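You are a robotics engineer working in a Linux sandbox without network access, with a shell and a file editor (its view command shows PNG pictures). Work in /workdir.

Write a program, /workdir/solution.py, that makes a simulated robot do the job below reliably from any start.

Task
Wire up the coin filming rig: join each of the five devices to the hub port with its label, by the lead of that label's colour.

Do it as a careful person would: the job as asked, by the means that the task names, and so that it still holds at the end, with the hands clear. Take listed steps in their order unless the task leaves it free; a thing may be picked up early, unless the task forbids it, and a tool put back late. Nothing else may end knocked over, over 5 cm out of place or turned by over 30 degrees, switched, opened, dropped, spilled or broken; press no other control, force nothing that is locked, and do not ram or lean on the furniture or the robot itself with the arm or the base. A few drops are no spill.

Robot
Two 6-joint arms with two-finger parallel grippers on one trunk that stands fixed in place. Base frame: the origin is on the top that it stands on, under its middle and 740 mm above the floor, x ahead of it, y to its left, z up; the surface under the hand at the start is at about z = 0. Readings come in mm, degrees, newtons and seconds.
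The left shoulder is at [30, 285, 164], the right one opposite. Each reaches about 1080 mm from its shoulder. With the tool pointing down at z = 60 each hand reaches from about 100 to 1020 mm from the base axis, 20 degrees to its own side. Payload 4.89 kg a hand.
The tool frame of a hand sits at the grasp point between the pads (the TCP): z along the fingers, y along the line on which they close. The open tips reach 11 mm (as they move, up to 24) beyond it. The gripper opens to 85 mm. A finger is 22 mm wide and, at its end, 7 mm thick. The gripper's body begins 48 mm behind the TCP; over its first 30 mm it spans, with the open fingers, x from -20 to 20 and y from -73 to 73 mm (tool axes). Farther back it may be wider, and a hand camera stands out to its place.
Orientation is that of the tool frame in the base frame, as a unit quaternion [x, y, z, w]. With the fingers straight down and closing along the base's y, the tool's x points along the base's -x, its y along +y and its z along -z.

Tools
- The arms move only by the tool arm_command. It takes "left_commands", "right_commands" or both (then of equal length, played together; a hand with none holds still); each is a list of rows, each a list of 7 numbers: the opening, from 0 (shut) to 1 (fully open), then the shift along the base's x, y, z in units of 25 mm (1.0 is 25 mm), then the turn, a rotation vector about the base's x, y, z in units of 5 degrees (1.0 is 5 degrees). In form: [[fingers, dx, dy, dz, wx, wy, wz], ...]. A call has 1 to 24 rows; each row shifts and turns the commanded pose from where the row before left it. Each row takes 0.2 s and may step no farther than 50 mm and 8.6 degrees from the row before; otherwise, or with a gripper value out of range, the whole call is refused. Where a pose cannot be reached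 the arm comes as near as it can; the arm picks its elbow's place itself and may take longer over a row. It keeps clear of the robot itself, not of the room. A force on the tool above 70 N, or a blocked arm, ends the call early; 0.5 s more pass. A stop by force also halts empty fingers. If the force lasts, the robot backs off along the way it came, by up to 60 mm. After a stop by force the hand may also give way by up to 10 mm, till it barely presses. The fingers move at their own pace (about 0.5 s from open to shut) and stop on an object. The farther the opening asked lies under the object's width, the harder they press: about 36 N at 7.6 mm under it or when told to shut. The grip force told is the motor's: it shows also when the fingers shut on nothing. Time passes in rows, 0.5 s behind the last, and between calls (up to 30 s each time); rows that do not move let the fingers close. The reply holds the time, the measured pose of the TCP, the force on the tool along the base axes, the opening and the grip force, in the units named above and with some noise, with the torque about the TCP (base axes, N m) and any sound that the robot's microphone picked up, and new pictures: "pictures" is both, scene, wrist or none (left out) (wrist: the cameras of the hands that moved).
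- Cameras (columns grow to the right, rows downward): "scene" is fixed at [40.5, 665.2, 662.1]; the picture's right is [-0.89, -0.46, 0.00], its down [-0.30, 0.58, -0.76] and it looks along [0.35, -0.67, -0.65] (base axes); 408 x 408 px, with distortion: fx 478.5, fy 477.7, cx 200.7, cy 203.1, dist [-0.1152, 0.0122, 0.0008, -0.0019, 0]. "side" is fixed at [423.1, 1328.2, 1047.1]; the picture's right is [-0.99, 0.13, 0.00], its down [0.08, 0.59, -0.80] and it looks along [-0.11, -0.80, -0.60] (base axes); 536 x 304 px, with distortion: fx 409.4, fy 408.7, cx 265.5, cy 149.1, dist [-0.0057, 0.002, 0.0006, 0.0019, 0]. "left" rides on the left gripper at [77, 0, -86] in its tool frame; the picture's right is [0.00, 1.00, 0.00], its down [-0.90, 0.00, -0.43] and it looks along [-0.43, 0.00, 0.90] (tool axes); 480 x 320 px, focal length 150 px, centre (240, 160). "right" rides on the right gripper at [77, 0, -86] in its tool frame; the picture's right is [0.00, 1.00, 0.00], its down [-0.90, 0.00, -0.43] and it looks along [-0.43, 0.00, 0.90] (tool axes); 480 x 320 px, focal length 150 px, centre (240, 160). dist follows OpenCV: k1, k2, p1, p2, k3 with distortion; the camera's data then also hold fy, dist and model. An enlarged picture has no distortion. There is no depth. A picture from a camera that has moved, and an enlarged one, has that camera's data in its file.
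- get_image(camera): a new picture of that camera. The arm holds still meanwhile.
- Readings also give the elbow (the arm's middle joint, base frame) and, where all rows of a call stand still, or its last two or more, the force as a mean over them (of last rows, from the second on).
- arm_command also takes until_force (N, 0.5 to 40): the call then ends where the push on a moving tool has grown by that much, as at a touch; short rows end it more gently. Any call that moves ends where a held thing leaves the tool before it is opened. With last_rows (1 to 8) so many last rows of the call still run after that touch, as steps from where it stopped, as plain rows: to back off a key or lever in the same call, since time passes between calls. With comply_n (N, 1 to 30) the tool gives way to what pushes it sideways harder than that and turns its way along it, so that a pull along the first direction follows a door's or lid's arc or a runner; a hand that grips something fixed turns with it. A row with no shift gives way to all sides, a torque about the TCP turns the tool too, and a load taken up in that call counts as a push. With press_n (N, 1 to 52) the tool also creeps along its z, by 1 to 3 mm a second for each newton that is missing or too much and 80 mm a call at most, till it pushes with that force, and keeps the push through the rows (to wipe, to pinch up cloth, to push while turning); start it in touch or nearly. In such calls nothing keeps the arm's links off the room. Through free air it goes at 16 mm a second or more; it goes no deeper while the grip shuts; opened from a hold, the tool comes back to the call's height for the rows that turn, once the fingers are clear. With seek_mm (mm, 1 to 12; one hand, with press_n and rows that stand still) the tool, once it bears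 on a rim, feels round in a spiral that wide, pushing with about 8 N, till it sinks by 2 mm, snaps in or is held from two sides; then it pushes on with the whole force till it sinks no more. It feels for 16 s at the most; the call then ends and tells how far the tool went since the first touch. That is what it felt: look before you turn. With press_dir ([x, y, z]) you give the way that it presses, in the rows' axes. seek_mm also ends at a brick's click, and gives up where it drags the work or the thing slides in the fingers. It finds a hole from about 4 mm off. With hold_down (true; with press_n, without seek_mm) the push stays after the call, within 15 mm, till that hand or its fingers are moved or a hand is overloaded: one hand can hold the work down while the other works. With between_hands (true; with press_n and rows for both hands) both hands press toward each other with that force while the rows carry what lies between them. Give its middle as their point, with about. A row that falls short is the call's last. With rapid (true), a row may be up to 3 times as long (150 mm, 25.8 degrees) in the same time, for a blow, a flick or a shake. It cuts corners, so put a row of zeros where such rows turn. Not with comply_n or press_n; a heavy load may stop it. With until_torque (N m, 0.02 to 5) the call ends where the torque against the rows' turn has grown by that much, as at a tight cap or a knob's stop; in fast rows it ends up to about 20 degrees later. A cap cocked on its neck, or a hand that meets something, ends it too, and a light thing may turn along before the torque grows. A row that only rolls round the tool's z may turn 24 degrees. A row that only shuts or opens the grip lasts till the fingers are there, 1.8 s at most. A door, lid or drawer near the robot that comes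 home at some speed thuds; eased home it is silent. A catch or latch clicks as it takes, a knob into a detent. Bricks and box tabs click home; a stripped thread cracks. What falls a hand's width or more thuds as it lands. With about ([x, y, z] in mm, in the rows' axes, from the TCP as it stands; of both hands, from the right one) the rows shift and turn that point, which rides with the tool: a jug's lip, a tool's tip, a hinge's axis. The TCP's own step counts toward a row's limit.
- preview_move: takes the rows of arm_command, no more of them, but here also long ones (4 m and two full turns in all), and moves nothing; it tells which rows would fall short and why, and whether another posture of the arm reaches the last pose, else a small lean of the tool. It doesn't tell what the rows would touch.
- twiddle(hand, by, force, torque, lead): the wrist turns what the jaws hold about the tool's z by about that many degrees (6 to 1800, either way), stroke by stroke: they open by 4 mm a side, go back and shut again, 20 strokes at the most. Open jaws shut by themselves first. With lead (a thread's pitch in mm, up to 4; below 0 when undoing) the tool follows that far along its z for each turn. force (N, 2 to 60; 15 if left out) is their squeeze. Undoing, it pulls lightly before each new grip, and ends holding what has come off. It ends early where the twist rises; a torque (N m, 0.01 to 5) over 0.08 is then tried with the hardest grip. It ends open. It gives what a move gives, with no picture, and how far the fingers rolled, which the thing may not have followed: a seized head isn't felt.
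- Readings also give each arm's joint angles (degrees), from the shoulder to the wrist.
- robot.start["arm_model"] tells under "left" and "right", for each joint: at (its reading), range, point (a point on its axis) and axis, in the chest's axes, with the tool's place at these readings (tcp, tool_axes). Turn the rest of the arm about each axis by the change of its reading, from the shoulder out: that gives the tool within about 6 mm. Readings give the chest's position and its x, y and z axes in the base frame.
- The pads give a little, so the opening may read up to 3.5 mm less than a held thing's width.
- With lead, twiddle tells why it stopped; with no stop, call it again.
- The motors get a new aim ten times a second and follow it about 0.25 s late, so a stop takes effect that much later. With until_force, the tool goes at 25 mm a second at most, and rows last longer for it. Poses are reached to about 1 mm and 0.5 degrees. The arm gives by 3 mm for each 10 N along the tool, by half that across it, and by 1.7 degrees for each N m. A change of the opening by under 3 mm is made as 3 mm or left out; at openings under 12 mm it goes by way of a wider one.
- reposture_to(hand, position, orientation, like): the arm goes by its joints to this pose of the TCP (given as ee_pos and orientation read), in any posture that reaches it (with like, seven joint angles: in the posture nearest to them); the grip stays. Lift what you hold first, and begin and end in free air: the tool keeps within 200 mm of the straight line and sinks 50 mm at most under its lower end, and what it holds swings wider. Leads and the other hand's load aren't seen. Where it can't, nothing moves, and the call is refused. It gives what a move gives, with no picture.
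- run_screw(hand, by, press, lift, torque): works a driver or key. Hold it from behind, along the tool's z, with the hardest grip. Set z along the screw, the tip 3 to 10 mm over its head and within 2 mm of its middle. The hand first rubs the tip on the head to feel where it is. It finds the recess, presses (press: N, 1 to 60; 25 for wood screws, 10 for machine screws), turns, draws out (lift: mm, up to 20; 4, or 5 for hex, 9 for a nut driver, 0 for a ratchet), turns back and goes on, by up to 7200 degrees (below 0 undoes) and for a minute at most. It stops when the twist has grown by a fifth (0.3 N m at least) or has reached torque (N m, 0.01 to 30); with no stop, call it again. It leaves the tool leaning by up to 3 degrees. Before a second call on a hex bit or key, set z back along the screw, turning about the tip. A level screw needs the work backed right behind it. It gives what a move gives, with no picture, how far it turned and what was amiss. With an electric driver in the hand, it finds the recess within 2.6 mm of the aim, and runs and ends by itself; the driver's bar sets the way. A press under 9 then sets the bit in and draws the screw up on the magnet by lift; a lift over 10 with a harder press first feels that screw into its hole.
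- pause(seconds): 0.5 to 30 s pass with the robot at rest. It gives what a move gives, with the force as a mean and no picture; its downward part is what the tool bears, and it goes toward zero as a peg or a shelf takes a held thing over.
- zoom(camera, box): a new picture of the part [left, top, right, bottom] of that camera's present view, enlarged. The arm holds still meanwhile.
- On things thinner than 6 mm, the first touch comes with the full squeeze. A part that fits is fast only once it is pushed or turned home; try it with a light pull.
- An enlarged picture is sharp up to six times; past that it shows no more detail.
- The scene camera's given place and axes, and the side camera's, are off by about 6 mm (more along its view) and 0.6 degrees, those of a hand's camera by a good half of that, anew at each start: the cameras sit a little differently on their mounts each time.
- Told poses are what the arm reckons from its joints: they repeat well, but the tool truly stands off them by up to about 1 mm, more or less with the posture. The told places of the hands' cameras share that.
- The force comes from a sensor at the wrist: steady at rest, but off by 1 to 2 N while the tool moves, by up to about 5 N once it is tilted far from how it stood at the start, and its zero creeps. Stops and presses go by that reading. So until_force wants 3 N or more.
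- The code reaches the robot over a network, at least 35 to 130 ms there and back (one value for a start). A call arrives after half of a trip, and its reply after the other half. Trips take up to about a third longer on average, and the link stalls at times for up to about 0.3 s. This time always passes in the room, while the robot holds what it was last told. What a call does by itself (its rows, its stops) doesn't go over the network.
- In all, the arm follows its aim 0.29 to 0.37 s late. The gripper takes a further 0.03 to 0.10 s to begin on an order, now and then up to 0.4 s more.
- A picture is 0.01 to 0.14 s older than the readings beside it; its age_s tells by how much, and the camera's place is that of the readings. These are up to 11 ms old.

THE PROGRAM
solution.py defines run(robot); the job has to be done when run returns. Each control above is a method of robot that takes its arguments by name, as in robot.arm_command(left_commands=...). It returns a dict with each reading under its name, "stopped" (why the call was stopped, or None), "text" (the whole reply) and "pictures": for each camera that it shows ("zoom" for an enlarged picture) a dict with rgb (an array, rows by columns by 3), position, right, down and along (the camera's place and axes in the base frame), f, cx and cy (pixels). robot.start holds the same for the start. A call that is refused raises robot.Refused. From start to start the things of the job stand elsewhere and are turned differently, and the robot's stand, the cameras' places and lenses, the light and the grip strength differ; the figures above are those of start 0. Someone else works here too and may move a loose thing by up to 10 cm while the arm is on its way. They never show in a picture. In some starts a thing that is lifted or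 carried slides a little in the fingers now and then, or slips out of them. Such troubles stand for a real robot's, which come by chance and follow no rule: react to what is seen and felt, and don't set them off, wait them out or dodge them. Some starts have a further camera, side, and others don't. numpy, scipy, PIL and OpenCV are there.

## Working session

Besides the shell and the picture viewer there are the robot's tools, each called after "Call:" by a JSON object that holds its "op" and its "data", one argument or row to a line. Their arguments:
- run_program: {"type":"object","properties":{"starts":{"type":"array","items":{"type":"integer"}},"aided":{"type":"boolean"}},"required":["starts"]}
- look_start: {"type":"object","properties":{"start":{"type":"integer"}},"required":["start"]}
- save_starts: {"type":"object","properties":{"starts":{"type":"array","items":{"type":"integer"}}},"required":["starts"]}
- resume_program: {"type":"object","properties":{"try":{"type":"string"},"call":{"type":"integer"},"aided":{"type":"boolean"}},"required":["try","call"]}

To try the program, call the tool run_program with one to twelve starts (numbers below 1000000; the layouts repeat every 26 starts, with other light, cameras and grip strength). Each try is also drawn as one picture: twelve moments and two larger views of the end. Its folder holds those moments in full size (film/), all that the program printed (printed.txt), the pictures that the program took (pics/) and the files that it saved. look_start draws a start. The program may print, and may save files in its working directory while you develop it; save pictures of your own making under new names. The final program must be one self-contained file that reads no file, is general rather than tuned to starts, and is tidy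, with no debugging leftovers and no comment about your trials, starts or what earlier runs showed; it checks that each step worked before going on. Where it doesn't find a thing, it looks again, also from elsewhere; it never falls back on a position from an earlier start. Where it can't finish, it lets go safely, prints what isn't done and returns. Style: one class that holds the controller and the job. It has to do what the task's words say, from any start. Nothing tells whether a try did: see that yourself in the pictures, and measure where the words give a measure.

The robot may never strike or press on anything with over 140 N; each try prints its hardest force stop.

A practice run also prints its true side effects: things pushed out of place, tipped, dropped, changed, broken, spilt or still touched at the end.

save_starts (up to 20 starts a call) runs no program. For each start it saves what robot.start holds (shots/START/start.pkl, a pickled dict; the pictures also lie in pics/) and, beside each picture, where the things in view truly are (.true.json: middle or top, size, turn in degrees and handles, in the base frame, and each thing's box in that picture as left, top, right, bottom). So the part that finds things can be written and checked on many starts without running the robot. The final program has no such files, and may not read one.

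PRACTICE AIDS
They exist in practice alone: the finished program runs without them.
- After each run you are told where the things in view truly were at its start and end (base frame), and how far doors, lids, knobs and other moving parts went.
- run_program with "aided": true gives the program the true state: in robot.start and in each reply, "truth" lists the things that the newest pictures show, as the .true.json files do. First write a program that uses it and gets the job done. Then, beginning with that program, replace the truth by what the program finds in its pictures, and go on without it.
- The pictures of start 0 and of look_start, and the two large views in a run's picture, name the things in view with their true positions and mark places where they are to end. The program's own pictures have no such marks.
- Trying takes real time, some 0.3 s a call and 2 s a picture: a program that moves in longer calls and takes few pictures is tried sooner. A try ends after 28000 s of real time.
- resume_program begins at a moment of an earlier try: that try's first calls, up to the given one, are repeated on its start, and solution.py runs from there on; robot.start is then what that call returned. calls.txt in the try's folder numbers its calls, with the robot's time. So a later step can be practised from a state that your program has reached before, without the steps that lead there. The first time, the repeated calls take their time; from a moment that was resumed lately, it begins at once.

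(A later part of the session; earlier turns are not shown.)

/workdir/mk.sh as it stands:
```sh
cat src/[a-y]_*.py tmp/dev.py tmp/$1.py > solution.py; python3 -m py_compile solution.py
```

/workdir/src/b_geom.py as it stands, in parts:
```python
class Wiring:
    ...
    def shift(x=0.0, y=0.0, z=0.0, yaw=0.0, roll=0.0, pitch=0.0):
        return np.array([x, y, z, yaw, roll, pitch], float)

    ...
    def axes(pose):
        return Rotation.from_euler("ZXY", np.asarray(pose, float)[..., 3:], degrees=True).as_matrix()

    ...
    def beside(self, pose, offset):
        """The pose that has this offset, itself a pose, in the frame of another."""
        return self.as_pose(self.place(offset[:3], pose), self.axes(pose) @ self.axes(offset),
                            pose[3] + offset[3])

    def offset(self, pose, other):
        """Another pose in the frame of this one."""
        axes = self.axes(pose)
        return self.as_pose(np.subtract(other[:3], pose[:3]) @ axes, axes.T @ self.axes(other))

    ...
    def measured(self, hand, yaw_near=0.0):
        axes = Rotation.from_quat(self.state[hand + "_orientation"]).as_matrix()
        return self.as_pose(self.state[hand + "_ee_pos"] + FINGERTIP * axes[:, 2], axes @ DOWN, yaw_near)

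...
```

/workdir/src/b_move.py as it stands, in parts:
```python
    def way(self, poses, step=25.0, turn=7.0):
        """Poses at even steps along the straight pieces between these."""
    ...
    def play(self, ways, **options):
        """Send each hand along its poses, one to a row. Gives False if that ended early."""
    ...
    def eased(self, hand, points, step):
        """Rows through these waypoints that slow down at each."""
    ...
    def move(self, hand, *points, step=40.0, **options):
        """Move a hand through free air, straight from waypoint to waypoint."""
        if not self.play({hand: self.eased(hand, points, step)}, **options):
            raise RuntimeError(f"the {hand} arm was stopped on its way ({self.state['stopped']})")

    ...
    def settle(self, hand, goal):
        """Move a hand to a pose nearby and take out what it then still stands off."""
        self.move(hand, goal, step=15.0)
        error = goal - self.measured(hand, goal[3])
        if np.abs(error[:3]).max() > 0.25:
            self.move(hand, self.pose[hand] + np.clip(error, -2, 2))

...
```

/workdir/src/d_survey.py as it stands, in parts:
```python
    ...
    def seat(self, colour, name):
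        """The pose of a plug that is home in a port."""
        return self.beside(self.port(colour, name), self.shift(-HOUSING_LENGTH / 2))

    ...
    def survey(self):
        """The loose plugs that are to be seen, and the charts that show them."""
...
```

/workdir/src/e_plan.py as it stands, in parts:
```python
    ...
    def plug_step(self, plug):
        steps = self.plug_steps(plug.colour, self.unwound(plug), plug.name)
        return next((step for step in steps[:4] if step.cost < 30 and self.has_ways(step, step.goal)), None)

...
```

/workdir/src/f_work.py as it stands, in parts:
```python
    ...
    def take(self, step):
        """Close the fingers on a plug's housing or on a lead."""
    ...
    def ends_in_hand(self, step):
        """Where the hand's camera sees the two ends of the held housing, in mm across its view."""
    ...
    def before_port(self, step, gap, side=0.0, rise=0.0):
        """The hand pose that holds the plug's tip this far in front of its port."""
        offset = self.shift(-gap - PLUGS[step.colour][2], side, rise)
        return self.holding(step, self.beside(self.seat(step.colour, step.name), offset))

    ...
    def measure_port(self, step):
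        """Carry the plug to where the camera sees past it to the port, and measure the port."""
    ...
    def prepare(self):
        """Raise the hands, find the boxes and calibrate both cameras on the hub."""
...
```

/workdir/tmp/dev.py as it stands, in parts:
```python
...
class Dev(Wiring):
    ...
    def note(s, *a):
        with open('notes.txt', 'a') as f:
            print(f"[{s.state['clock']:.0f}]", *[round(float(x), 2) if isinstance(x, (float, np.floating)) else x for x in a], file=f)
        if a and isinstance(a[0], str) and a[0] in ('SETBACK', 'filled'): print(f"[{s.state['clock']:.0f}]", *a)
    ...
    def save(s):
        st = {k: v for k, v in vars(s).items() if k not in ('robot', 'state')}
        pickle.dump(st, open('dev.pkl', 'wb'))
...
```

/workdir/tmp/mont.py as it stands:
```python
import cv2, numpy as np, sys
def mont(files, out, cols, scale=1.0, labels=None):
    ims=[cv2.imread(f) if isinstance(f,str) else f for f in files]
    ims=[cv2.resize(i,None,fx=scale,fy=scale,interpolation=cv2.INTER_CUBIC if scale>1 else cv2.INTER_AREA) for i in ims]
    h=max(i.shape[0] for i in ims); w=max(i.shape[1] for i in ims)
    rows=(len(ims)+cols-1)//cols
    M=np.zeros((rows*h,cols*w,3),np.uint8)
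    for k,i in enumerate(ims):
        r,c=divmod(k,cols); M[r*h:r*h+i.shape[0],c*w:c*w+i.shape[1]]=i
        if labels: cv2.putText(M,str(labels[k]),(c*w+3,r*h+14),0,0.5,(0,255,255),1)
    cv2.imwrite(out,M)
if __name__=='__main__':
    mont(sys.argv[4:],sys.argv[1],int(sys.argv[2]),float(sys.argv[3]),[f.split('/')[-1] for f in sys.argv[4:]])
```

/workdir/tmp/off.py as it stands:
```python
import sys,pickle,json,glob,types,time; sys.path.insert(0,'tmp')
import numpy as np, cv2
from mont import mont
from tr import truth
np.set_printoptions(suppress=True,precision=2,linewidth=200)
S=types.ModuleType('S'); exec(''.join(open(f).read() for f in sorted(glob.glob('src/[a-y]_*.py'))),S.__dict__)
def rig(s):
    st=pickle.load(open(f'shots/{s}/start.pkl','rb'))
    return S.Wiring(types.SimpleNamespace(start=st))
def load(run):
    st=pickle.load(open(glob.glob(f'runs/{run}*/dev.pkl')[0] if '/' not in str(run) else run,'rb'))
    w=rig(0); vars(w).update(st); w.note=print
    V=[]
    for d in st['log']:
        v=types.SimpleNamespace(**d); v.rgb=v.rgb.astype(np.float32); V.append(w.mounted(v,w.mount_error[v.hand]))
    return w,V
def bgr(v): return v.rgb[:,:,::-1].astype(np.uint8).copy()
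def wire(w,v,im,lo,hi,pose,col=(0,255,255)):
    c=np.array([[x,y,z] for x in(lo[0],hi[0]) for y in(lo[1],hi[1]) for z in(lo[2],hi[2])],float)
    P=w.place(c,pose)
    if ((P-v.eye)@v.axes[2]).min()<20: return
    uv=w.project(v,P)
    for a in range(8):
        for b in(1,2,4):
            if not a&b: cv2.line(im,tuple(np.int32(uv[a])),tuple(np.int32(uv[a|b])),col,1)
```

View /workdir/runs/023_start11/film.png

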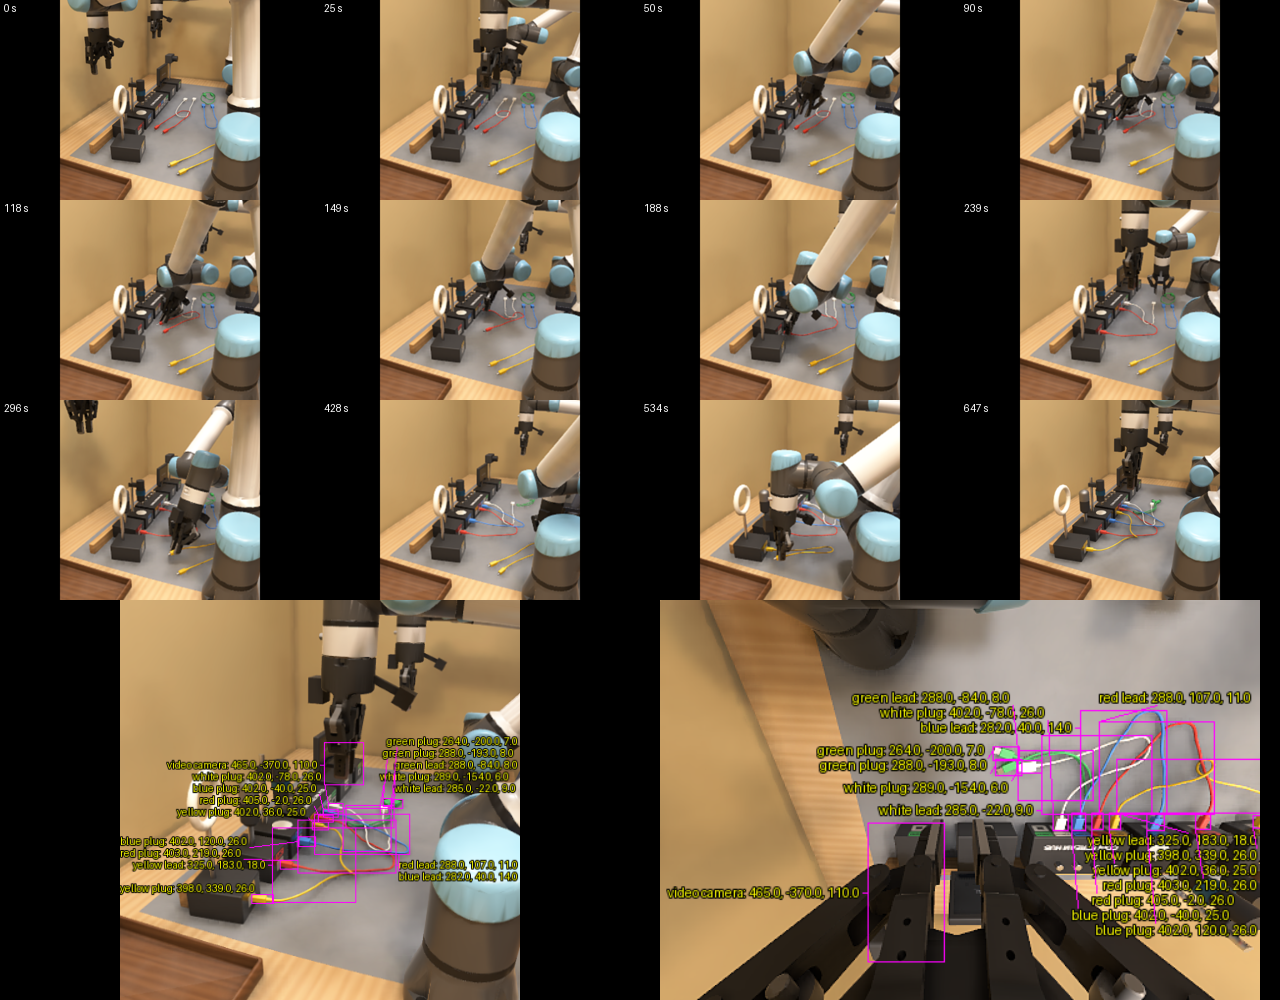

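View /workdir/runs/023_start1/film.png

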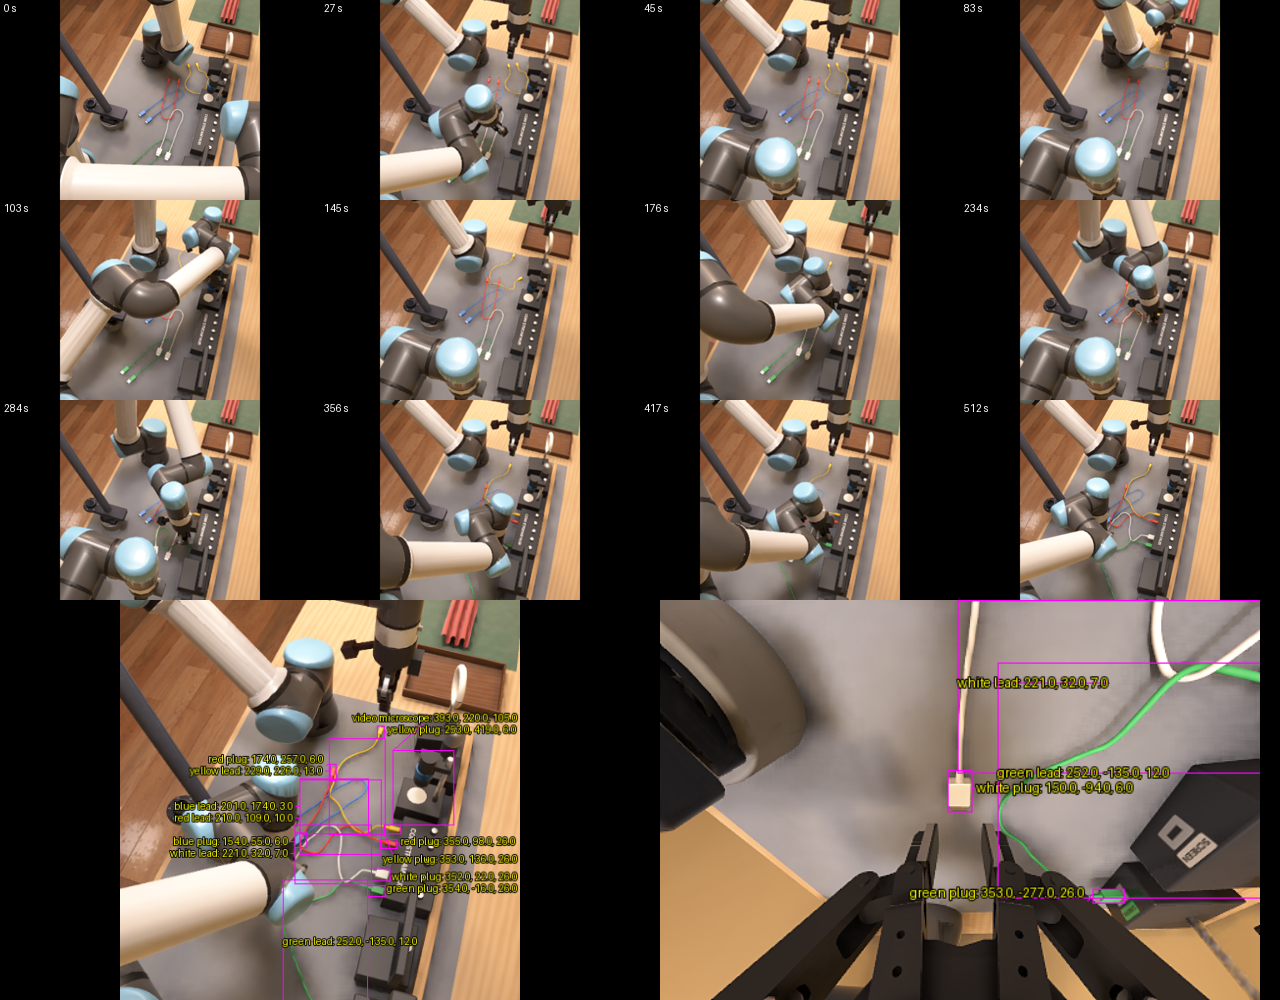

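```bash
cd /workdir && python3 - <<'E'
import sys; sys.path.insert(0,'tmp')
from off import *
w,V=load('runs/023_start11/dev.pkl')
idx=[i for i,v in enumerate(V) if v.tag=='measure_plug' and any(abs(v.clock-t)<1.2 for t in (240,262,456,603))]
ims=[bgr(V[i]) for i in idx]; lab=[f'{i} {V[i].clock}' for i in idx]
w,V6=load('runs/023_start6/dev.pkl')
idx=[i for i,v in enumerate(V6) if v.tag=='measure_plug' and 448<v.clock<455][-1:]
ims+=[bgr(V6[i]) for i in idx]; lab+=['s6']
ims.append(bgr(V[-4])); lab.append('end'); ims.append(bgr(V[-3])); lab.append('end');ims.append(bgr(V[-2])); lab.append('end')
mont(ims,'tmp/m1.png',3,0.85,lab)
E
sed 's/array//g; s/stopped in row.*//; s/  */ /g' runs/023_start6/notes.txt | cut -c1-200 | grep -v slip | grep -v port
```

```text
[39] {'h': [415, -40, 1], 'y': [400, 321, 7], 'b': [414, 121, 0], 'r': [414, 220, 0], 'g': [379, -369, 1], 'w': [417, -230, 1]} [417.53 -39.48] {'left', 'right'}
[44] plan white hub [ 358. -173. -80.] 1.99 0.0 ('plug_in', 20, 'right', ([ 0., 0., -15.]), ([270., 286.]), 4, ([ 358., -173., -80.]), ([388., -78., 1.]))
[51] plug [ 354.48 -176.27 5.5 -78.87 -0.45 1.41] 1.0
[75] pushed [ 1.41 -1. -0.7 0.25 -0.06 0.76] snap 
[81] plan white white [ 311. -177. -78.] 2.01 0.0 ('plug_in', 20, 'right', ([ 0., 0., -15.]), ([270., 286.]), -4, ([ 311., -177., -78.]), ([ 390., -230., 1.]))
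[89] plug [ 308.33 -179.79 5.77 -77.95 0.26 1.15] 1.0
[112] pushed [ 0.93 -1.43 -0.46 0.02 -0.18 0.7 ] snap 
[118] plan red hub [342. 88. 64.] 2.4 0.0 ('plug_in', 12, 'left', ([ 0., 0., -15.]), ([ 270., -286.]), -1, ([342., 88., 64.]), ([383., -1., 0.]))
[126] plug [341.03 88.71 6.09 64.79 -0.68 -0.15] 1.0
[150] pushed [ 1.16 0.2 -0.33 0.09 -0.23 0.53] snap 
[156] plan red red [295. 106. 59.] 2.38 0.02 ('plug_in', 12, 'left', ([ 0., 0., -15.]), ([ 270., -286.]), -3, ([295., 106., 59.]), ([382., 221., -0.]))
[163] plug [295.25 107.47 6.11 59.66 -0.08 -0.15] 1.0
[188] pushed [ 1.45 -0.26 -0.55 -0.32 -0.13 0.88] snap 
[194] plan green hub [ 306. -320. -79.] 2.4 0.0 ('plug_in', 16, 'right', ([ 0., 0., -15.]), ([270., 286.]), -4, ([ 306., -320., -79.]), ([ 384., -116., -0.]))
[201] plug [ 305.79 -320.93 5.71 -78.86 -0.46 0.17] 1.0
[228] pushed [ 0.77 -0.57 -0.25 0.15 -0.3 0.64] snap 
[234] plan green green [ 260. -322. -80.] 2.4 0.0 ('plug_in', 16, 'left', ([ 0., 0., -11.]), ([ 380., -340.]), 24, ([ 260., -322., -80.]), ([ 348., -369., 1.]))
[244] plug [ 258.6 -323.23 5.96 -80.58 -0.37 0.55] 1.0
[269] pushed [26.12 0.75 -0.4 -0.08 0.13 0.28] snap None
[281] plan yellow hub [180. 314. 127.] 2.29 0.0 ('plug_in', 12, 'left', ([ 0., 0., -20.]), ([ 270., -286.]), -2, ([180., 314., 127.]), ([387., 37., 0.]))
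[289] plug [179.88 313.86 5.9 126.48 -0.78 -0.07] 1.0
[321] pushed [ 0.79 -0.14 -0.27 -0.32 0.1 0.84] snap 
[328] plan yellow yellow [196. 219. 106.] 2.23 0.0 ('plug_in', 12, 'left', ([ 0., 0., -15.]), ([ 270., -286.]), -5, ([196., 219., 106.]), ([373., 318., 7.]))
[335] plug [195.72 219.77 5.91 102.81 -0.71 -0.03] 1.0
[363] pushed [ 5.21 -0.64 -0.56 -0.2 -0.18 -0.2 ] snap 
[369] plan blue blue [ 184. -117. -122.] 2.21 0.1 ('lay_aside', 5, 'right', ([0., 0., 0.]), ([270., 286.]), -1, ([ 206., -84., -122.]), ([ 296., -87., -122.]))
[399] plan blue blue [ 281. -126. -100.] 2.31 0.04 ('plug_in', 17, 'right', ([ 0., 0., -20.]), ([270., 286.]), 1, ([ 281., -126., -100.]), ([387., 121., -0.]))
[407] plug [ 280.25 -130.31 5.84 -101. -0.49 4.46] 1.0
[435] pushed [ 1.58 -0.27 -0.77 0.18 0.19 1.11] snap 
[443] plan blue hub [ 169. -82. -101.] 2.19 0.0 ('plug_in', 17, 'right', ([ 0., 0., -15.]), ([270., 286.]), -1, ([ 169., -82., -101.]), ([389., -39., -0.]))
[451] plug [ 168.84 -86.69 3.99 -101.39 -2.13 -1.49] 0.95
[455] blocked [ 169.52 -84.37 3.97 -101.36 -1.98 -16.38] [ 169.36 -83.78 2.26 -101.39 -2.13 -16.49]
[455] SETBACK something lies beside the blue lead
[463] plan blue hub [ 169. -82. -101.] 2.22 0.0 ('plug_in', 17, 'right', ([ 0., 0., -15.]), ([270., 286.]), -1, ([ 169., -82., -101.]), ([389., -39., -0.]))
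[471] plug [ 168.9 -86.31 4.72 -101.01 -0.9 0.86] 1.0
[498] pushed [ 0.83 -0.38 -1.18 -0.19 0.21 0.8 ] snap 
[505] filled 10
```

View /workdir/tmp/m1.png

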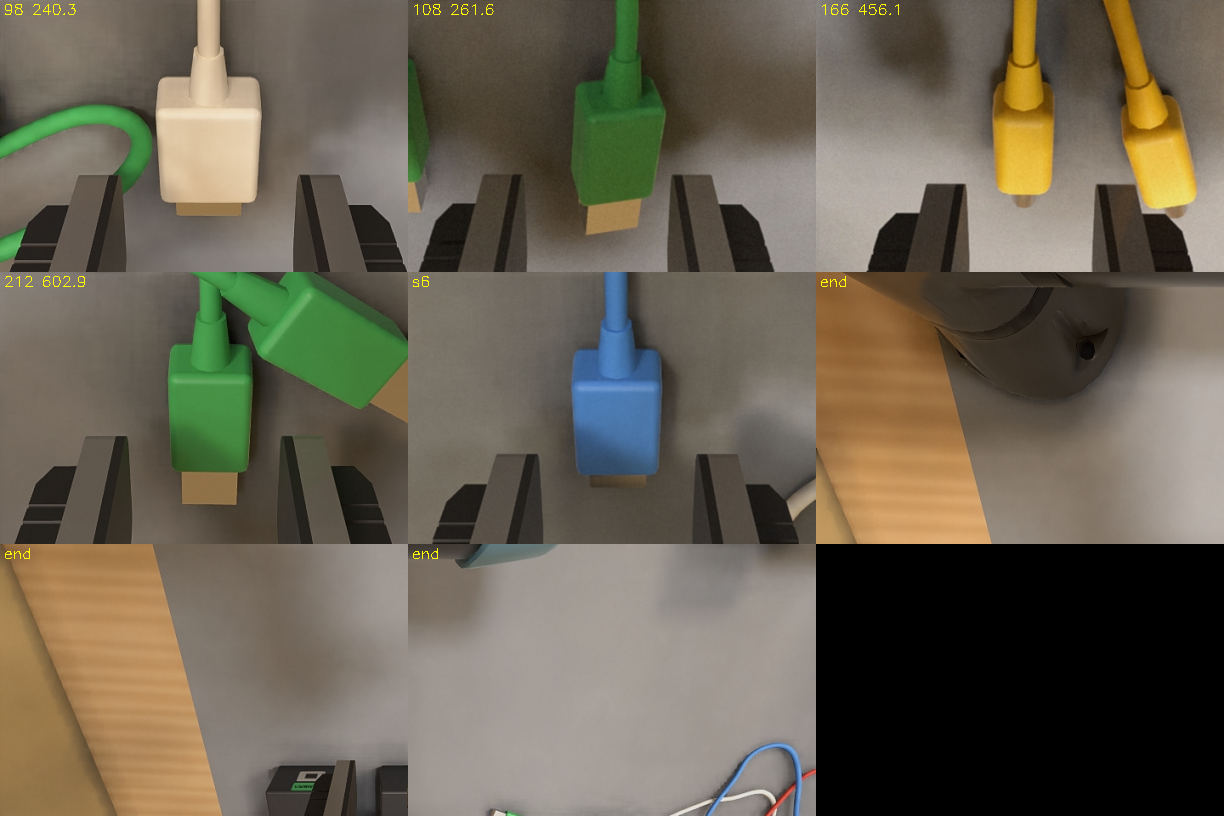

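```bash
cd /workdir && python3 - <<'E'
import sys; sys.path.insert(0,'tmp')
from off import *
ims=[];lab=[]
for s,t in ((0,452),(11,307),(1,368),(1,499)):
    w,V=load(f'runs/023_start{s}/dev.pkl')
    idx=[i for i,v in enumerate(V) if v.tag=='ends_in_hand' and v.clock<t+1][-2:]
    ims+=[bgr(V[i]) for i in idx]; lab+=[f'{s} {i} {V[i].clock} {V[i].opening}' for i in idx]
mont(ims,'tmp/m1.png',4,0.8,lab)
E
```

```text
(no output)
```

View /workdir/tmp/m1.png

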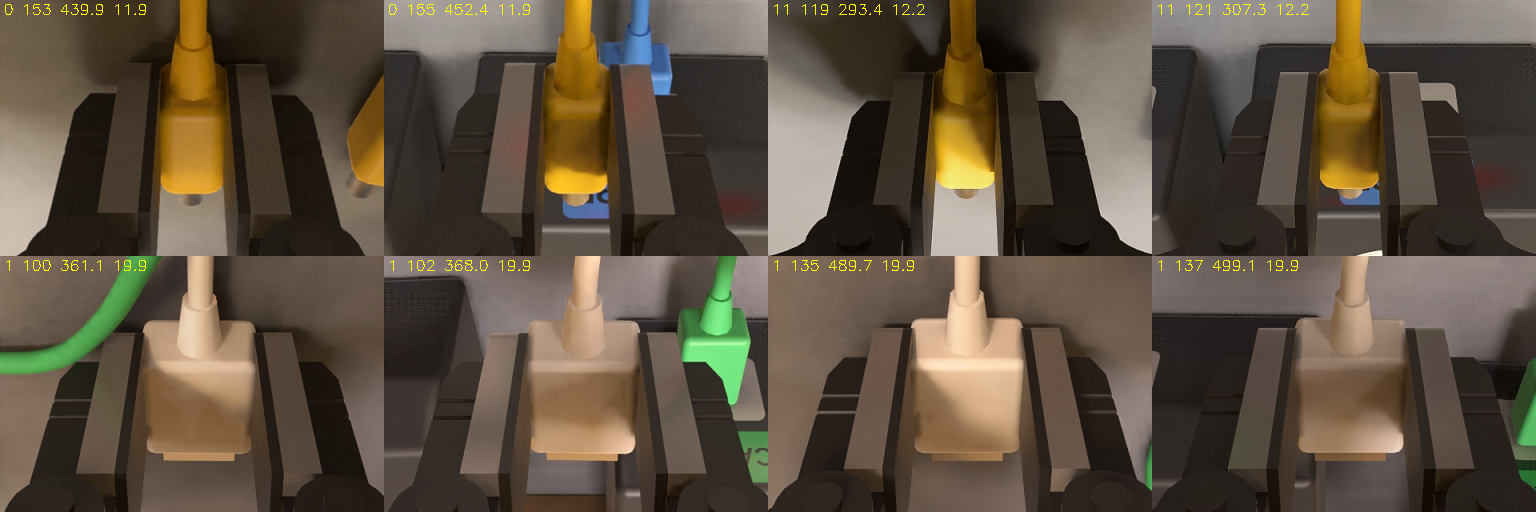

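```bash
cd /workdir && cat > tmp/x5.py <<'E'
def run(robot):
    import os
    w = Dev(robot)
    n = int(os.getcwd().split('start')[-1]) if 'start' in os.getcwd() else 0
    colour = {0: 'white', 26: 'red', 52: 'blue', 78: 'yellow'}[n]
    try:
        w.prepare()
        plugs, _ = w.survey()
        plug = max([p for p in plugs if p.colour == colour], key=lambda p: p.pose[0]); plug.name = 'hub'
        step = w.plug_step(plug); hand = step.hand
        w.take(step)
        w.move(hand, w.pose[hand] + w.shift(z=45), step=15.0)
        for dy, dz in ((0, -2), (0, 2), (2, 0), (0, -3), (-3, 0), (0, 3), (3, -3), (0, 4.5), (4.5, 0)):
            w.measure_port(step)
            ends = w.ends_in_hand(step)
            w.move(hand, w.before_port(step, 5, rise=30), w.before_port(step, 5, dy, dz), step=20.0)
            w.settle(hand, w.before_port(step, 3, dy, dz))
            port = w.port(colour, 'hub'); ahead = np.r_[w.axes(port)[:, 0], 0, 0, 0]
            goal = w.pose[hand] + ahead * 50; w.heard = ''
            w.play({hand: w.way([w.pose[hand], goal], 3.0)[1:]}, until_force=18)
            off = lambda: w.offset(w.seat(colour, 'hub'), w.beside(w.measured(hand), step.held))
            w.note('P1', (dy, dz), 'ends', ends, off(), w.heard, w.state[hand + '_wrist_force'])
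            if 'snap' not in w.heard:
                t = w.state['clock']
                w.play({hand: [w.pose[hand]] * 2}, press_n=32, seek_mm=6, press_dir=ahead[:3].tolist())
                w.note('  seek', off(), w.heard, w.state[hand + '_wrist_force'], round(w.state['clock'] - t), {k: v for k, v in w.state.items() if not k.startswith(('left_', 'right_', 'chest')) and k not in ('clock', 'text', 'pictures', 'heard') and 'allow' not in k})
            w.heard = ''
            w.play({hand: w.eased(hand, [w.pose[hand] - 22 * ahead], 3)})
            w.note('  out', w.heard, w.state['stopped'])
            w.move(hand, w.pose[hand] + w.shift(z=30))
    finally:
        w.save()
E
sh mk.sh x5
```

```text
(no output)
```

Call:
{"op": "run_program", "data": {
  "starts": [0,26,52,78]
}}

```text
start 0: the program crashed; ended at 182 s after 111 calls; force stops 0; side effects: rig hub was pushed out of place; rig screen lead b is still touched; picture: runs/024_start0/film.png
truly, at the start (base frame, mm): yellow lead middle [211.0, 103.0, 3.0]; yellow plug middle [140.0, 200.0, 6.0], turned 26.0 degrees; yellow plug middle [167.0, 228.0, 6.0], turned 22.0 degrees; red lead middle [286.0, 107.0, 4.0]; red plug middle [311.0, 240.0, 6.0], turned -19.0 degrees; red plug middle [350.0, 214.0, 6.0], turned -16.0 degrees; blue lead middle [169.0, 52.0, 3.0]; blue plug middle [244.0, -59.0, 6.0], turned -145.0 degrees; blue plug middle [258.0, -26.0, 6.0], turned -140.0 degrees; white lead middle [281.0, -117.0, 3.0]; white plug middle [336.0, -233.0, 6.0], turned -144.0 degrees; white plug middle [373.0, -206.0, 6.0], turned -144.0 degrees; green lead middle [272.0, -370.0, 3.0]; green plug middle [222.0, -489.0, 6.0], turned 168.0 degrees; green plug middle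 [267.0, -499.0, 6.0], turned 168.0 degrees; preview monitor middle [465.0, -230.0, 91.0], turned -90.0 degrees
truly, at the end (base frame, mm): yellow lead middle [211.0, 103.0, 3.0]; yellow plug middle [140.0, 200.0, 6.0], turned 26.0 degrees; yellow plug middle [167.0, 228.0, 6.0], turned 22.0 degrees; red lead middle [286.0, 107.0, 4.0]; red plug middle [311.0, 240.0, 6.0], turned -19.0 degrees; red plug middle [350.0, 214.0, 6.0], turned -16.0 degrees; blue lead middle [159.0, 54.0, 3.0]; blue plug middle [217.0, -60.0, 6.0], turned -141.0 degrees; blue plug middle [259.0, -27.0, 6.0], turned -141.0 degrees; white lead middle [247.0, -105.0, 17.0]; white plug middle [321.0, -209.0, 6.0], turned -128.0 degrees; white plug middle [370.0, -112.0, 53.0], turned -86.0 degrees; green lead middle [272.0, -370.0, 3.0]; video hub middle [435.0, -70.0, 45.0], turned -87.0 degrees; preview monitor middle [465.0, -231.0, 91.0], turned -89.0 degrees; video microscope middle [465.0, 120.0, 105.0], turned -90.0 degrees
Traceback (most recent call last):
  File "solution.py", line 1193, in run
    w.measure_port(step)
    ~~~~~~~~~~~~~~^^^^^^
  File "solution.py", line 1035, in measure_port
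    self.carry(hand, self.roomiest(hand, stands))
    ~~~~~~~~~~^^^^^^^^^^^^^^^^^^^^^^^^^^^^^^^^^^^
  File "solution.py", line 1027, in carry
    self.travel(hand, goal, ceiling=140, step=25.0, until_force=6)
    ~~~~~~~~~~~^^^^^^^^^^^^^^^^^^^^^^^^^^^^^^^^^^^^^^^^^^^^^^^^^^^
  File "solution.py", line 301, in travel
    return self.move(hand, *points, **options)
           ~~~~~~~~~^^^^^^^^^^^^^^^^^^^^^^^^^^
  File "solution.py", line 292, in move
    raise RuntimeError(f"the {hand} arm was stopped on its way ({self.state['stopped']})")
RuntimeError: the right arm was stopped on its way (stopped in row 1 (right hand): the force on the tool changed by as much as was asked; the commanded pose now lies on the row's line, as far along as the tool got)

start 26: the program ran to its end; ended at 277 s after 140 calls; force stops 0; side effects: rig mic lead b is still touched; picture: runs/024_start26/film.png
truly, at the start (base frame, mm): yellow lead middle [211.0, 103.0, 3.0]; yellow plug middle [140.0, 200.0, 6.0], turned 26.0 degrees; yellow plug middle [167.0, 228.0, 6.0], turned 22.0 degrees; red lead middle [286.0, 107.0, 4.0]; red plug middle [311.0, 240.0, 6.0], turned -19.0 degrees; red plug middle [350.0, 214.0, 6.0], turned -16.0 degrees; blue lead middle [169.0, 52.0, 3.0]; blue plug middle [244.0, -59.0, 6.0], turned -145.0 degrees; blue plug middle [258.0, -26.0, 6.0], turned -140.0 degrees; white lead middle [281.0, -117.0, 3.0]; white plug middle [336.0, -233.0, 6.0], turned -144.0 degrees; white plug middle [373.0, -206.0, 6.0], turned -144.0 degrees; green lead middle [272.0, -369.0, 3.0]; green plug middle [222.0, -489.0, 6.0], turned 168.0 degrees; green plug middle [267.0, -499.0, 6.0], turned 168.0 degrees; video microscope middle [465.0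, 120.0, 105.0], turned -90.0 degrees
truly, at the end (base frame, mm): yellow lead middle [206.0, 103.0, 4.0]; yellow plug middle [137.0, 204.0, 6.0], turned 20.0 degrees; yellow plug middle [167.0, 228.0, 6.0], turned 25.0 degrees; red lead middle [260.0, 61.0, 13.0]; red plug middle [310.0, 235.0, 6.0], turned -16.0 degrees; red plug middle [383.0, -5.0, 56.0], turned -91.0 degrees; blue lead middle [149.0, 39.0, 3.0]; blue plug middle [230.0, -67.0, 6.0], turned -137.0 degrees; blue plug middle [240.0, -37.0, 6.0], turned -131.0 degrees; white lead middle [273.0, -123.0, 3.0]; white plug middle [336.0, -233.0, 6.0], turned -144.0 degrees; white plug middle [372.0, -205.0, 6.0], turned -141.0 degrees; green lead middle [272.0, -369.0, 3.0]; green plug middle [222.0, -489.0, 6.0], turned 168.0 degrees; green plug middle [267.0, -499.0, 6.0], turned 168.0 degrees; video hub middle [466.0, -44.0, 34.0], turned -90.0 degrees

start 52: the program ran to its end; ended at 279 s after 141 calls; force stops 0; side effects: rig scope lead b is still touched; picture: runs/024_start52/film.png
truly, at the start (base frame, mm): yellow lead middle [211.0, 103.0, 3.0]; yellow plug middle [140.0, 200.0, 6.0], turned 26.0 degrees; yellow plug middle [167.0, 228.0, 6.0], turned 22.0 degrees; red lead middle [286.0, 107.0, 4.0]; red plug middle [311.0, 240.0, 6.0], turned -19.0 degrees; red plug middle [350.0, 214.0, 6.0], turned -16.0 degrees; blue lead middle [169.0, 52.0, 3.0]; blue plug middle [244.0, -59.0, 6.0], turned -145.0 degrees; blue plug middle [258.0, -26.0, 6.0], turned -140.0 degrees; white lead middle [281.0, -117.0, 3.0]; white plug middle [336.0, -233.0, 6.0], turned -144.0 degrees; white plug middle [373.0, -206.0, 6.0], turned -144.0 degrees; green lead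 middle [272.0, -369.0, 3.0]; green plug middle [222.0, -489.0, 6.0], turned 168.0 degrees; green plug middle [267.0, -499.0, 6.0], turned 168.0 degrees; video microscope middle [465.0, 120.0, 105.0], turned -90.0 degrees
truly, at the end (base frame, mm): yellow lead middle [211.0, 103.0, 3.0]; yellow plug middle [139.0, 200.0, 6.0], turned 24.0 degrees; yellow plug middle [167.0, 228.0, 6.0], turned 22.0 degrees; red lead middle [284.0, 108.0, 4.0]; red plug middle [309.0, 239.0, 6.0], turned -24.0 degrees; red plug middle [350.0, 215.0, 6.0], turned -16.0 degrees; blue lead middle [278.0, 31.0, 10.0]; blue plug middle [246.0, -90.0, 6.0], turned -179.0 degrees; blue plug middle [375.0, -41.0, 48.0], turned -90.0 degrees; white lead middle [280.0, -118.0, 3.0]; white plug middle [335.0, -231.0, 6.0], turned -145.0 degrees; white plug middle [374.0, -207.0, 6.0], turned -142.0 degrees; green lead middle [272.0, -369.0, 3.0]; green plug middle [222.0, -489.0, 6.0], turned 168.0 degrees; green plug middle [267.0, -499.0, 6.0], turned 168.0 degrees; video hub middle [466.0, -41.0, 34.0], turned -90.0 degrees

start 78: the program crashed; ended at 105 s after 72 calls; force stops 0; side effects: rig hub was pushed out of place; rig lamp lead b is still touched; picture: runs/024_start78/film.png
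truly, at the start (base frame, mm): yellow lead middle [211.0, 103.0, 3.0]; yellow plug middle [140.0, 200.0, 6.0], turned 26.0 degrees; yellow plug middle [167.0, 228.0, 6.0], turned 22.0 degrees; red lead middle [286.0, 107.0, 4.0]; red plug middle [311.0, 240.0, 6.0], turned -19.0 degrees; red plug middle [350.0, 214.0, 6.0], turned -16.0 degrees; blue lead middle [169.0, 52.0, 3.0]; blue plug middle [244.0, -59.0, 6.0], turned -145.0 degrees; blue plug middle [258.0, -26.0, 6.0], turned -140.0 degrees; white lead middle [281.0, -117.0, 3.0]; white plug middle [336.0, -233.0, 6.0], turned -144.0 degrees; white plug middle [373.0, -206.0, 6.0], turned -144.0 degrees; green lead middle [272.0, -369.0, 3.0]; green plug middle [222.0, -489.0, 6.0], turned 168.0 degrees; green plug middle [267.0, -499.0, 6.0], turned 168.0 degrees; video camera middle [454.0, -371.0, 110.0], turned -94.0 degrees
truly, at the end (base frame, mm): yellow lead middle [244.0, 67.0, 13.0]; yellow plug middle [144.0, 192.0, 6.0], turned 29.0 degrees; yellow plug middle [375.0, 51.0, 53.0], turned -93.0 degrees; red lead middle [297.0, 103.0, 4.0]; red plug middle [312.0, 238.0, 6.0], turned -5.0 degrees; red plug middle [350.0, 214.0, 6.0], turned -16.0 degrees; blue lead middle [169.0, 52.0, 3.0]; blue plug middle [244.0, -59.0, 6.0], turned -145.0 degrees; blue plug middle [258.0, -26.0, 6.0], turned -140.0 degrees; white lead middle [281.0, -117.0, 3.0]; white plug middle [336.0, -233.0, 6.0], turned -144.0 degrees; white plug middle [373.0, -206.0, 6.0], turned -144.0 degrees; green lead middle [272.0, -369.0, 3.0]; green plug middle [222.0, -489.0, 6.0], turned 168.0 degrees; green plug middle [267.0, -499.0, 6.0], turned 168.0 degrees; video hub middle [444.0, -24.0, 46.0], turned -88.0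 degrees
Traceback (most recent call last):
  File "solution.py", line 1193, in run
    w.measure_port(step)
    ~~~~~~~~~~~~~~^^^^^^
  File "solution.py", line 1035, in measure_port
    self.carry(hand, self.roomiest(hand, stands))
    ~~~~~~~~~~^^^^^^^^^^^^^^^^^^^^^^^^^^^^^^^^^^^
  File "solution.py", line 1027, in carry
    self.travel(hand, goal, ceiling=140, step=25.0, until_force=6)
    ~~~~~~~~~~~^^^^^^^^^^^^^^^^^^^^^^^^^^^^^^^^^^^^^^^^^^^^^^^^^^^
  File "solution.py", line 301, in travel
    return self.move(hand, *points, **options)
           ~~~~~~~~~^^^^^^^^^^^^^^^^^^^^^^^^^^
  File "solution.py", line 292, in move
    raise RuntimeError(f"the {hand} arm was stopped on its way ({self.state['stopped']})")
RuntimeError: the left arm was stopped on its way (stopped in row 1 (left hand): the force on the tool changed by as much as was asked; the commanded pose now lies on the row's line, as far along as the tool got)
```

```bash
cd /workdir && for s in 0 26 52 78; do echo == $s; sed 's/array//g; s/stopped in row.*//; s/  */ /g' runs/024_start$s/notes.txt | cut -c1-330 | grep -v "port \[" | tail -n +3; done
```

```text
== 0
[65] P1 (0, -2) ends [0.16 0.24] [-8.79 0.56 -0.96 -0.09 -0.11 -0.19] [-0.6, -0.4, 2.0]
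[72] seek [ 9.16 -1.75 1.19 1.69 -1.02 9.4 ] snap [-1.4, 0.5, 0.0] 6 {'stopped': '
[74] out pop None
[86] P1 (0, 2) ends [0.5 0.04] [-7.45 -0.34 1.25 -0.15 -0.04 0.26] [0.0, -0.7, -0.4]
[93] seek [ 8.06 -2.47 1.18 1.93 -1.46 8.7 ] snap [-2.5, -0.7, 0.7] 6 {'stopped': '
[95] out pop None
[108] P1 (2, 0) ends [0.51 0.05] [-4.36 1.29 -0.54 -0.02 0.17 0.73] [-0.6, 0.0, -0.7]
[119] seek [ 7.77 -3.12 1.07 1.94 -1.11 8.82] snap [-2.9, -1.5, -0.7] 12 {'stopped': '
[122] out pop None
[134] P1 (0, -3) ends [ 0.47 -0.08] [-2.86 -0.1 -2.05 -0.02 -0.4 0.25] [0.7, -1.7, -0.4]
[142] seek [ 8.23 -2.62 0.93 2.02 -0.08 9.06] snap [-2.0, -0.3, -0.8] 8 {'stopped': '
[145] out pop None
[157] P1 (-3, 0) ends [0.56 0.12] [ 2.53 -1.07 -1.42 0.27 0.15 0.62] snap [-1.3, -0.4, -3.2]
[160] out None
[172] P1 (0, 3) ends [-1.81 -0.81] [ 3.98 -0.8 1.96 -0.24 -0.09 -0.32] [7.1, -1.8, -2.3]
[177] seek [11.86 -1.01 2.11 0.64 -0.28 8.48] [-2.0, -0.1, -0.9] 5 {'stopped': '
[180] out None
== 26
[73] P1 (0, -2) ends [0.29 0.3 ] [ 1.48 0.01 -0.33 0.16 0.1 0.26] snap [-1.2, 0.9, 3.5]
[75] out pop None
[88] P1 (0, 2) ends [0.34 0.38] [-13.17 -0.7 2.58 -0.23 -0.14 0.14] [0.5, 0.8, 1.0]
[93] seek [ 3.49 0.89 0.37 -0.3 0.2 4.41] snap [-0.9, 0.7, 0.1] 6 {'stopped': '
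[96] out pop None
[109] P1 (2, 0) ends [0.42 0.71] [-1.03 0.48 -0.93 -0.42 -0.35 0.24] [6.0, -4.0, -0.6]
[112] seek [ 1.12 -0.14 0.06 0.72 0.46 3.04] snap [-1.6, 0.2, 1.2] 4 {'stopped': '
[115] out pop None
[127] P1 (0, -3) ends [0.38 0.58] [-11.79 -0.22 -2.1 -0.06 0.29 0.04] [0.4, 0.5, 0.5]
[132] seek [ 1.22 0.16 -0.16 0.32 0.67 4.66] snap [-1.2, 1.1, 0.7] 4 {'stopped': '
[134] out pop None
[147] P1 (-3, 0) ends [0.55 0.59] [-4.55 -0.7 -1.99 0.68 0.3 0.6 ] [3.6, 3.7, -1.4]
[164] seek [-2.84 -4.58 -1.29 -1.56 -5.95 2.02] [-6.3, -0.9, -1.1] 17 {'stopped': None, 'the left tool went since the first touch': [2.2, -1.6, 0.5]}
[167] out None
[179] P1 (0, 3) ends [0.48 0.85] [-12.54 -0.68 3.75 -0.15 0.08 0.37] [-2.8, 0.7, 0.6]
[188] seek [ 3.56 -2.39 -0.47 -0.17 -0.38 9.23] snap [-1.4, -1.8, -0.5] 9 {'stopped': '
[190] out pop None
[203] P1 (3, -3) ends [0.77 1.09] [-0.35 2.77 -4.13 -0. 0.21 0.25] [0.0, -1.1, -1.3]
[209] seek [ 0.75 1.19 -3.36 0.72 -0.42 1.77] [0.3, 0.7, 0.4] 6 {'stopped': '
[212] out None
[223] P1 (0, 4.5) ends [0.83 1.11] [-5.59 0.25 3.66 -0.2 -0.17 -0.31] [0.6, -0.5, 0.1]
[241] seek [-3.88 3.58 3.09 -0.3 2.63 0.21] [-7.3, -4.3, -3.2] 18 {'stopped': None, 'the left tool went since the first touch': [0.7, 3.2, -1.5]}
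[244] out None
[256] P1 (4.5, 0) ends [0.99 0.89] [-11.65 4.64 0.85 0.01 0.38 0.39] [-2.6, 0.9, 0.8]
[273] seek [ 2.43 -0.62 -1.19 0.08 -0.18 9.47] snap [-2.1, 0.3, -0.1] 17 {'stopped': '
[276] out pop None
== 52
[69] P1 (0, -2) ends [0.44 0.73] [ 0.34 -0.05 -1.11 0.38 0.04 0.34] snap [-1.6, 0.6, 2.1]
[71] out pop None
[83] P1 (0, 2) ends [0.41 0.67] [-7.92 -0.16 1.9 0.34 0.14 0.23] [-0.1, -0.3, 0.2]
[90] seek [10.3 -3.18 -0.28 1.53 -1.45 9.42] snap [-1.9, 0.4, -1.2] 7 {'stopped': '
[92] out pop None
[104] P1 (2, 0) ends [ 0.05 -0.8 ] [-6.65 2.32 -0.11 -0. -0.04 0.34] [-1.5, -0.1, -1.5]
[110] seek [ 3.36 0.8 -1.09 -0.25 -0.58 9.43] snap [-1.6, 0.1, -0.1] 6 {'stopped': '
[113] out pop None
[125] P1 (0, -3) ends [-0.49 -1.78] [-1.66 -0.12 -3.43 0.12 0.24 0.45] [-0.4, -0.1, -0.6]
[134] seek [ 5.22 -0.41 -1.93 0.69 0.55 9.88] snap [-3.0, -0.5, -0.5] 9 {'stopped': '
[136] out pop None
[148] P1 (-3, 0) ends [-0.95 -2.79] [-4.38 -2.84 0.21 -0.02 0.18 0.22] [-1.9, 0.1, -0.6]
[161] seek [ 5.63 0.86 -2.51 0.19 0.09 9.66] snap [-1.7, -0.4, -0.7] 13 {'stopped': '
[164] out pop None
[176] P1 (0, 3) ends [-1.46 -3.56] [-1.98 0.8 2.72 0.35 0.23 0.11] [-1.1, 0.2, -1.0]
[190] seek [-1.48 -0.03 13.23 0.61 1.35 0.11] [-10.1, 6.6, 0.8] 14 {'stopped': None, 'the right tool went since the first touch': [0.4, -1.2, 10.7]}
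[193] out None
[204] P1 (3, -3) ends [-1.19 -0.75] [-1.79 2.85 -3.11 0.13 -0.17 0.34] [-0.4, 0.3, -0.6]
[213] seek [ 6.25 -0.23 -4.66 0.95 -0.36 10.23] snap [-1.7, 0.7, -0.9] 9 {'stopped': '
[216] out pop None
[228] P1 (0, 4.5) ends [-1.99 -0.65] [ 0.32 -0.19 3.79 0.2 0.03 0.34] [-2.5, -0.2, -0.9]
[246] seek [ 0.57 6.14 11.29 0.09 0.97 0.34] [-8.2, 2.5, -5.7] 17 {'stopped': None, 'the right tool went since the first touch': [0.3, 5.9, 7.5]}
[248] out None
[260] P1 (4.5, 0) ends [-1.93 -1.3 ] [ 0.71 5.13 0.17 -0.18 0.17 0.45] [-0.5, 0.3, -0.1]
[275] seek [ 6.54 -0.47 -10.38 0.5 0.1 9.31] [-2.9, -0.1, -0.7] 15 {'stopped': '
[278] out None
== 78
[79] P1 (0, -2) ends [2.95 3.04] [-7.45 -0.48 -0.59 -0.3 -0.11 -0.09] [0.2, -0.7, 2.2]
[83] seek [ 4.29 1.2 1.74 -1.06 0.18 9.01] snap [-1.7, 0.0, 0.0] 5 {'stopped': '
[86] out pop None
[100] P1 (0, 2) ends [0.47 0.74] [ 3.21 1.17 -0.19 -0.15 0.5 1.08] snap [-2.3, 0.9, -1.9]
[102] out None
```

```bash
cd /workdir && grep -h seek runs/024_start{0,26,52}/notes.txt | sed "s/.*{'stopped'/{'stopped'/" | cut -c1-420 | sort | uniq | head -14; grep -n "arm_command" runs/023_start0/calls.txt | awk '$2>495 && $2<517'
```

```text
{'stopped': 'stopped in row 2 (left hand): it sank and bears again, or is held from two sides; the commanded pose is now the measured one', 'the left tool went since the first touch': [1.4, -1.6, 0.6], 'stopped in row 2 (left hand)': 'it sank and bears again, or is held from two sides; the commanded pose is now the measured one'}
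{'stopped': 'stopped in row 2 (left hand): it sank and bears again, or is held from two sides; the commanded pose is now the measured one', 'the left tool went since the first touch': [14.7, -1.0, 2.8], 'stopped in row 2 (left hand)': 'it sank and bears again, or is held from two sides; the commanded pose is now the measured one'}
{'stopped': 'stopped in row 2 (left hand): it sank and bears again, or is held from two sides; the commanded pose is now the measured one', 'the left tool went since the first touch': [15.5, 0.9, -1.2], 'stopped in row 2 (left hand)': 'it sank and bears again, or is held from two sides; the commanded pose is now the measured one'}
{'stopped': 'stopped in row 2 (left hand): it sank and bears again, or is held from two sides; the commanded pose is now the measured one', 'the left tool went since the first touch': [17.3, -5.5, -0.6], 'stopped in row 2 (left hand)': 'it sank and bears again, or is held from two sides; the commanded pose is now the measured one'}
{'stopped': 'stopped in row 2 (left hand): it sank and bears again, or is held from two sides; the commanded pose is now the measured one', 'the left tool went since the first touch': [19.6, -1.9, -3.0], 'stopped in row 2 (left hand)': 'it sank and bears again, or is held from two sides; the commanded pose is now the measured one'}
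{'stopped': 'stopped in row 2 (left hand): it sank and bears again, or is held from two sides; the commanded pose is now the measured one', 'the left tool went since the first touch': [3.1, -1.1, 1.2], 'stopped in row 2 (left hand)': 'it sank and bears again, or is held from two sides; the commanded pose is now the measured one'}
{'stopped': 'stopped in row 2 (right hand): it sank and bears again, or is held from two sides; the commanded pose is now the measured one', 'the right tool went since the first touch': [10.7, -0.1, 2.9], 'stopped in row 2 (right hand)': 'it sank and bears again, or is held from two sides; the commanded pose is now the measured one'}
{'stopped': 'stopped in row 2 (right hand): it sank and bears again, or is held from two sides; the commanded pose is now the measured one', 'the right tool went since the first touch': [11.1, 0.1, 1.0], 'stopped in row 2 (right hand)': 'it sank and bears again, or is held from two sides; the commanded pose is now the measured one'}
{'stopped': 'stopped in row 2 (right hand): it sank and bears again, or is held from two sides; the commanded pose is now the measured one', 'the right tool went since the first touch': [11.9, -3.4, -0.3], 'stopped in row 2 (right hand)': 'it sank and bears again, or is held from two sides; the commanded pose is now the measured one'}
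{'stopped': 'stopped in row 2 (right hand): it sank and bears again, or is held from two sides; the commanded pose is now the measured one', 'the right tool went since the first touch': [12.8, -5.4, 2.8], 'stopped in row 2 (right hand)': 'it sank and bears again, or is held from two sides; the commanded pose is now the measured one'}
{'stopped': 'stopped in row 2 (right hand): it sank and bears again, or is held from two sides; the commanded pose is now the measured one', 'the right tool went since the first touch': [13.3, 3.9, -1.5], 'stopped in row 2 (right hand)': 'it sank and bears again, or is held from two sides; the commanded pose is now the measured one'}
{'stopped': 'stopped in row 2 (right hand): it sank and bears again, or is held from two sides; the commanded pose is now the measured one', 'the right tool went since the first touch': [13.5, -0.6, 0.4], 'stopped in row 2 (right hand)': 'it sank and bears again, or is held from two sides; the commanded pose is now the measured one'}
{'stopped': 'stopped in row 2 (right hand): it sank and bears again, or is held from two sides; the commanded pose is now the measured one', 'the right tool went since the first touch': [14.8, -3.4, 4.2], 'stopped in row 2 (right hand)': 'it sank and bears again, or is held from two sides; the commanded pose is now the measured one'}
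{'stopped': 'stopped in row 2 (right hand): it sank and bears again, or is held from two sides; the commanded pose is now the measured one', 'the right tool went since the first touch': [15.1, -2.9, 1.0], 'stopped in row 2 (right hand)': 'it sank and bears again, or is held from two sides; the commanded pose is now the measured one'}
351:351 498.7 s arm_command
354:354 503.8 s arm_command
355:355 505.1 s arm_command
356:356 506.4 s arm_command
357:357 509.6 s arm_command
358:358 512.3 s arm_command
359:359 516.1 s arm_command
```

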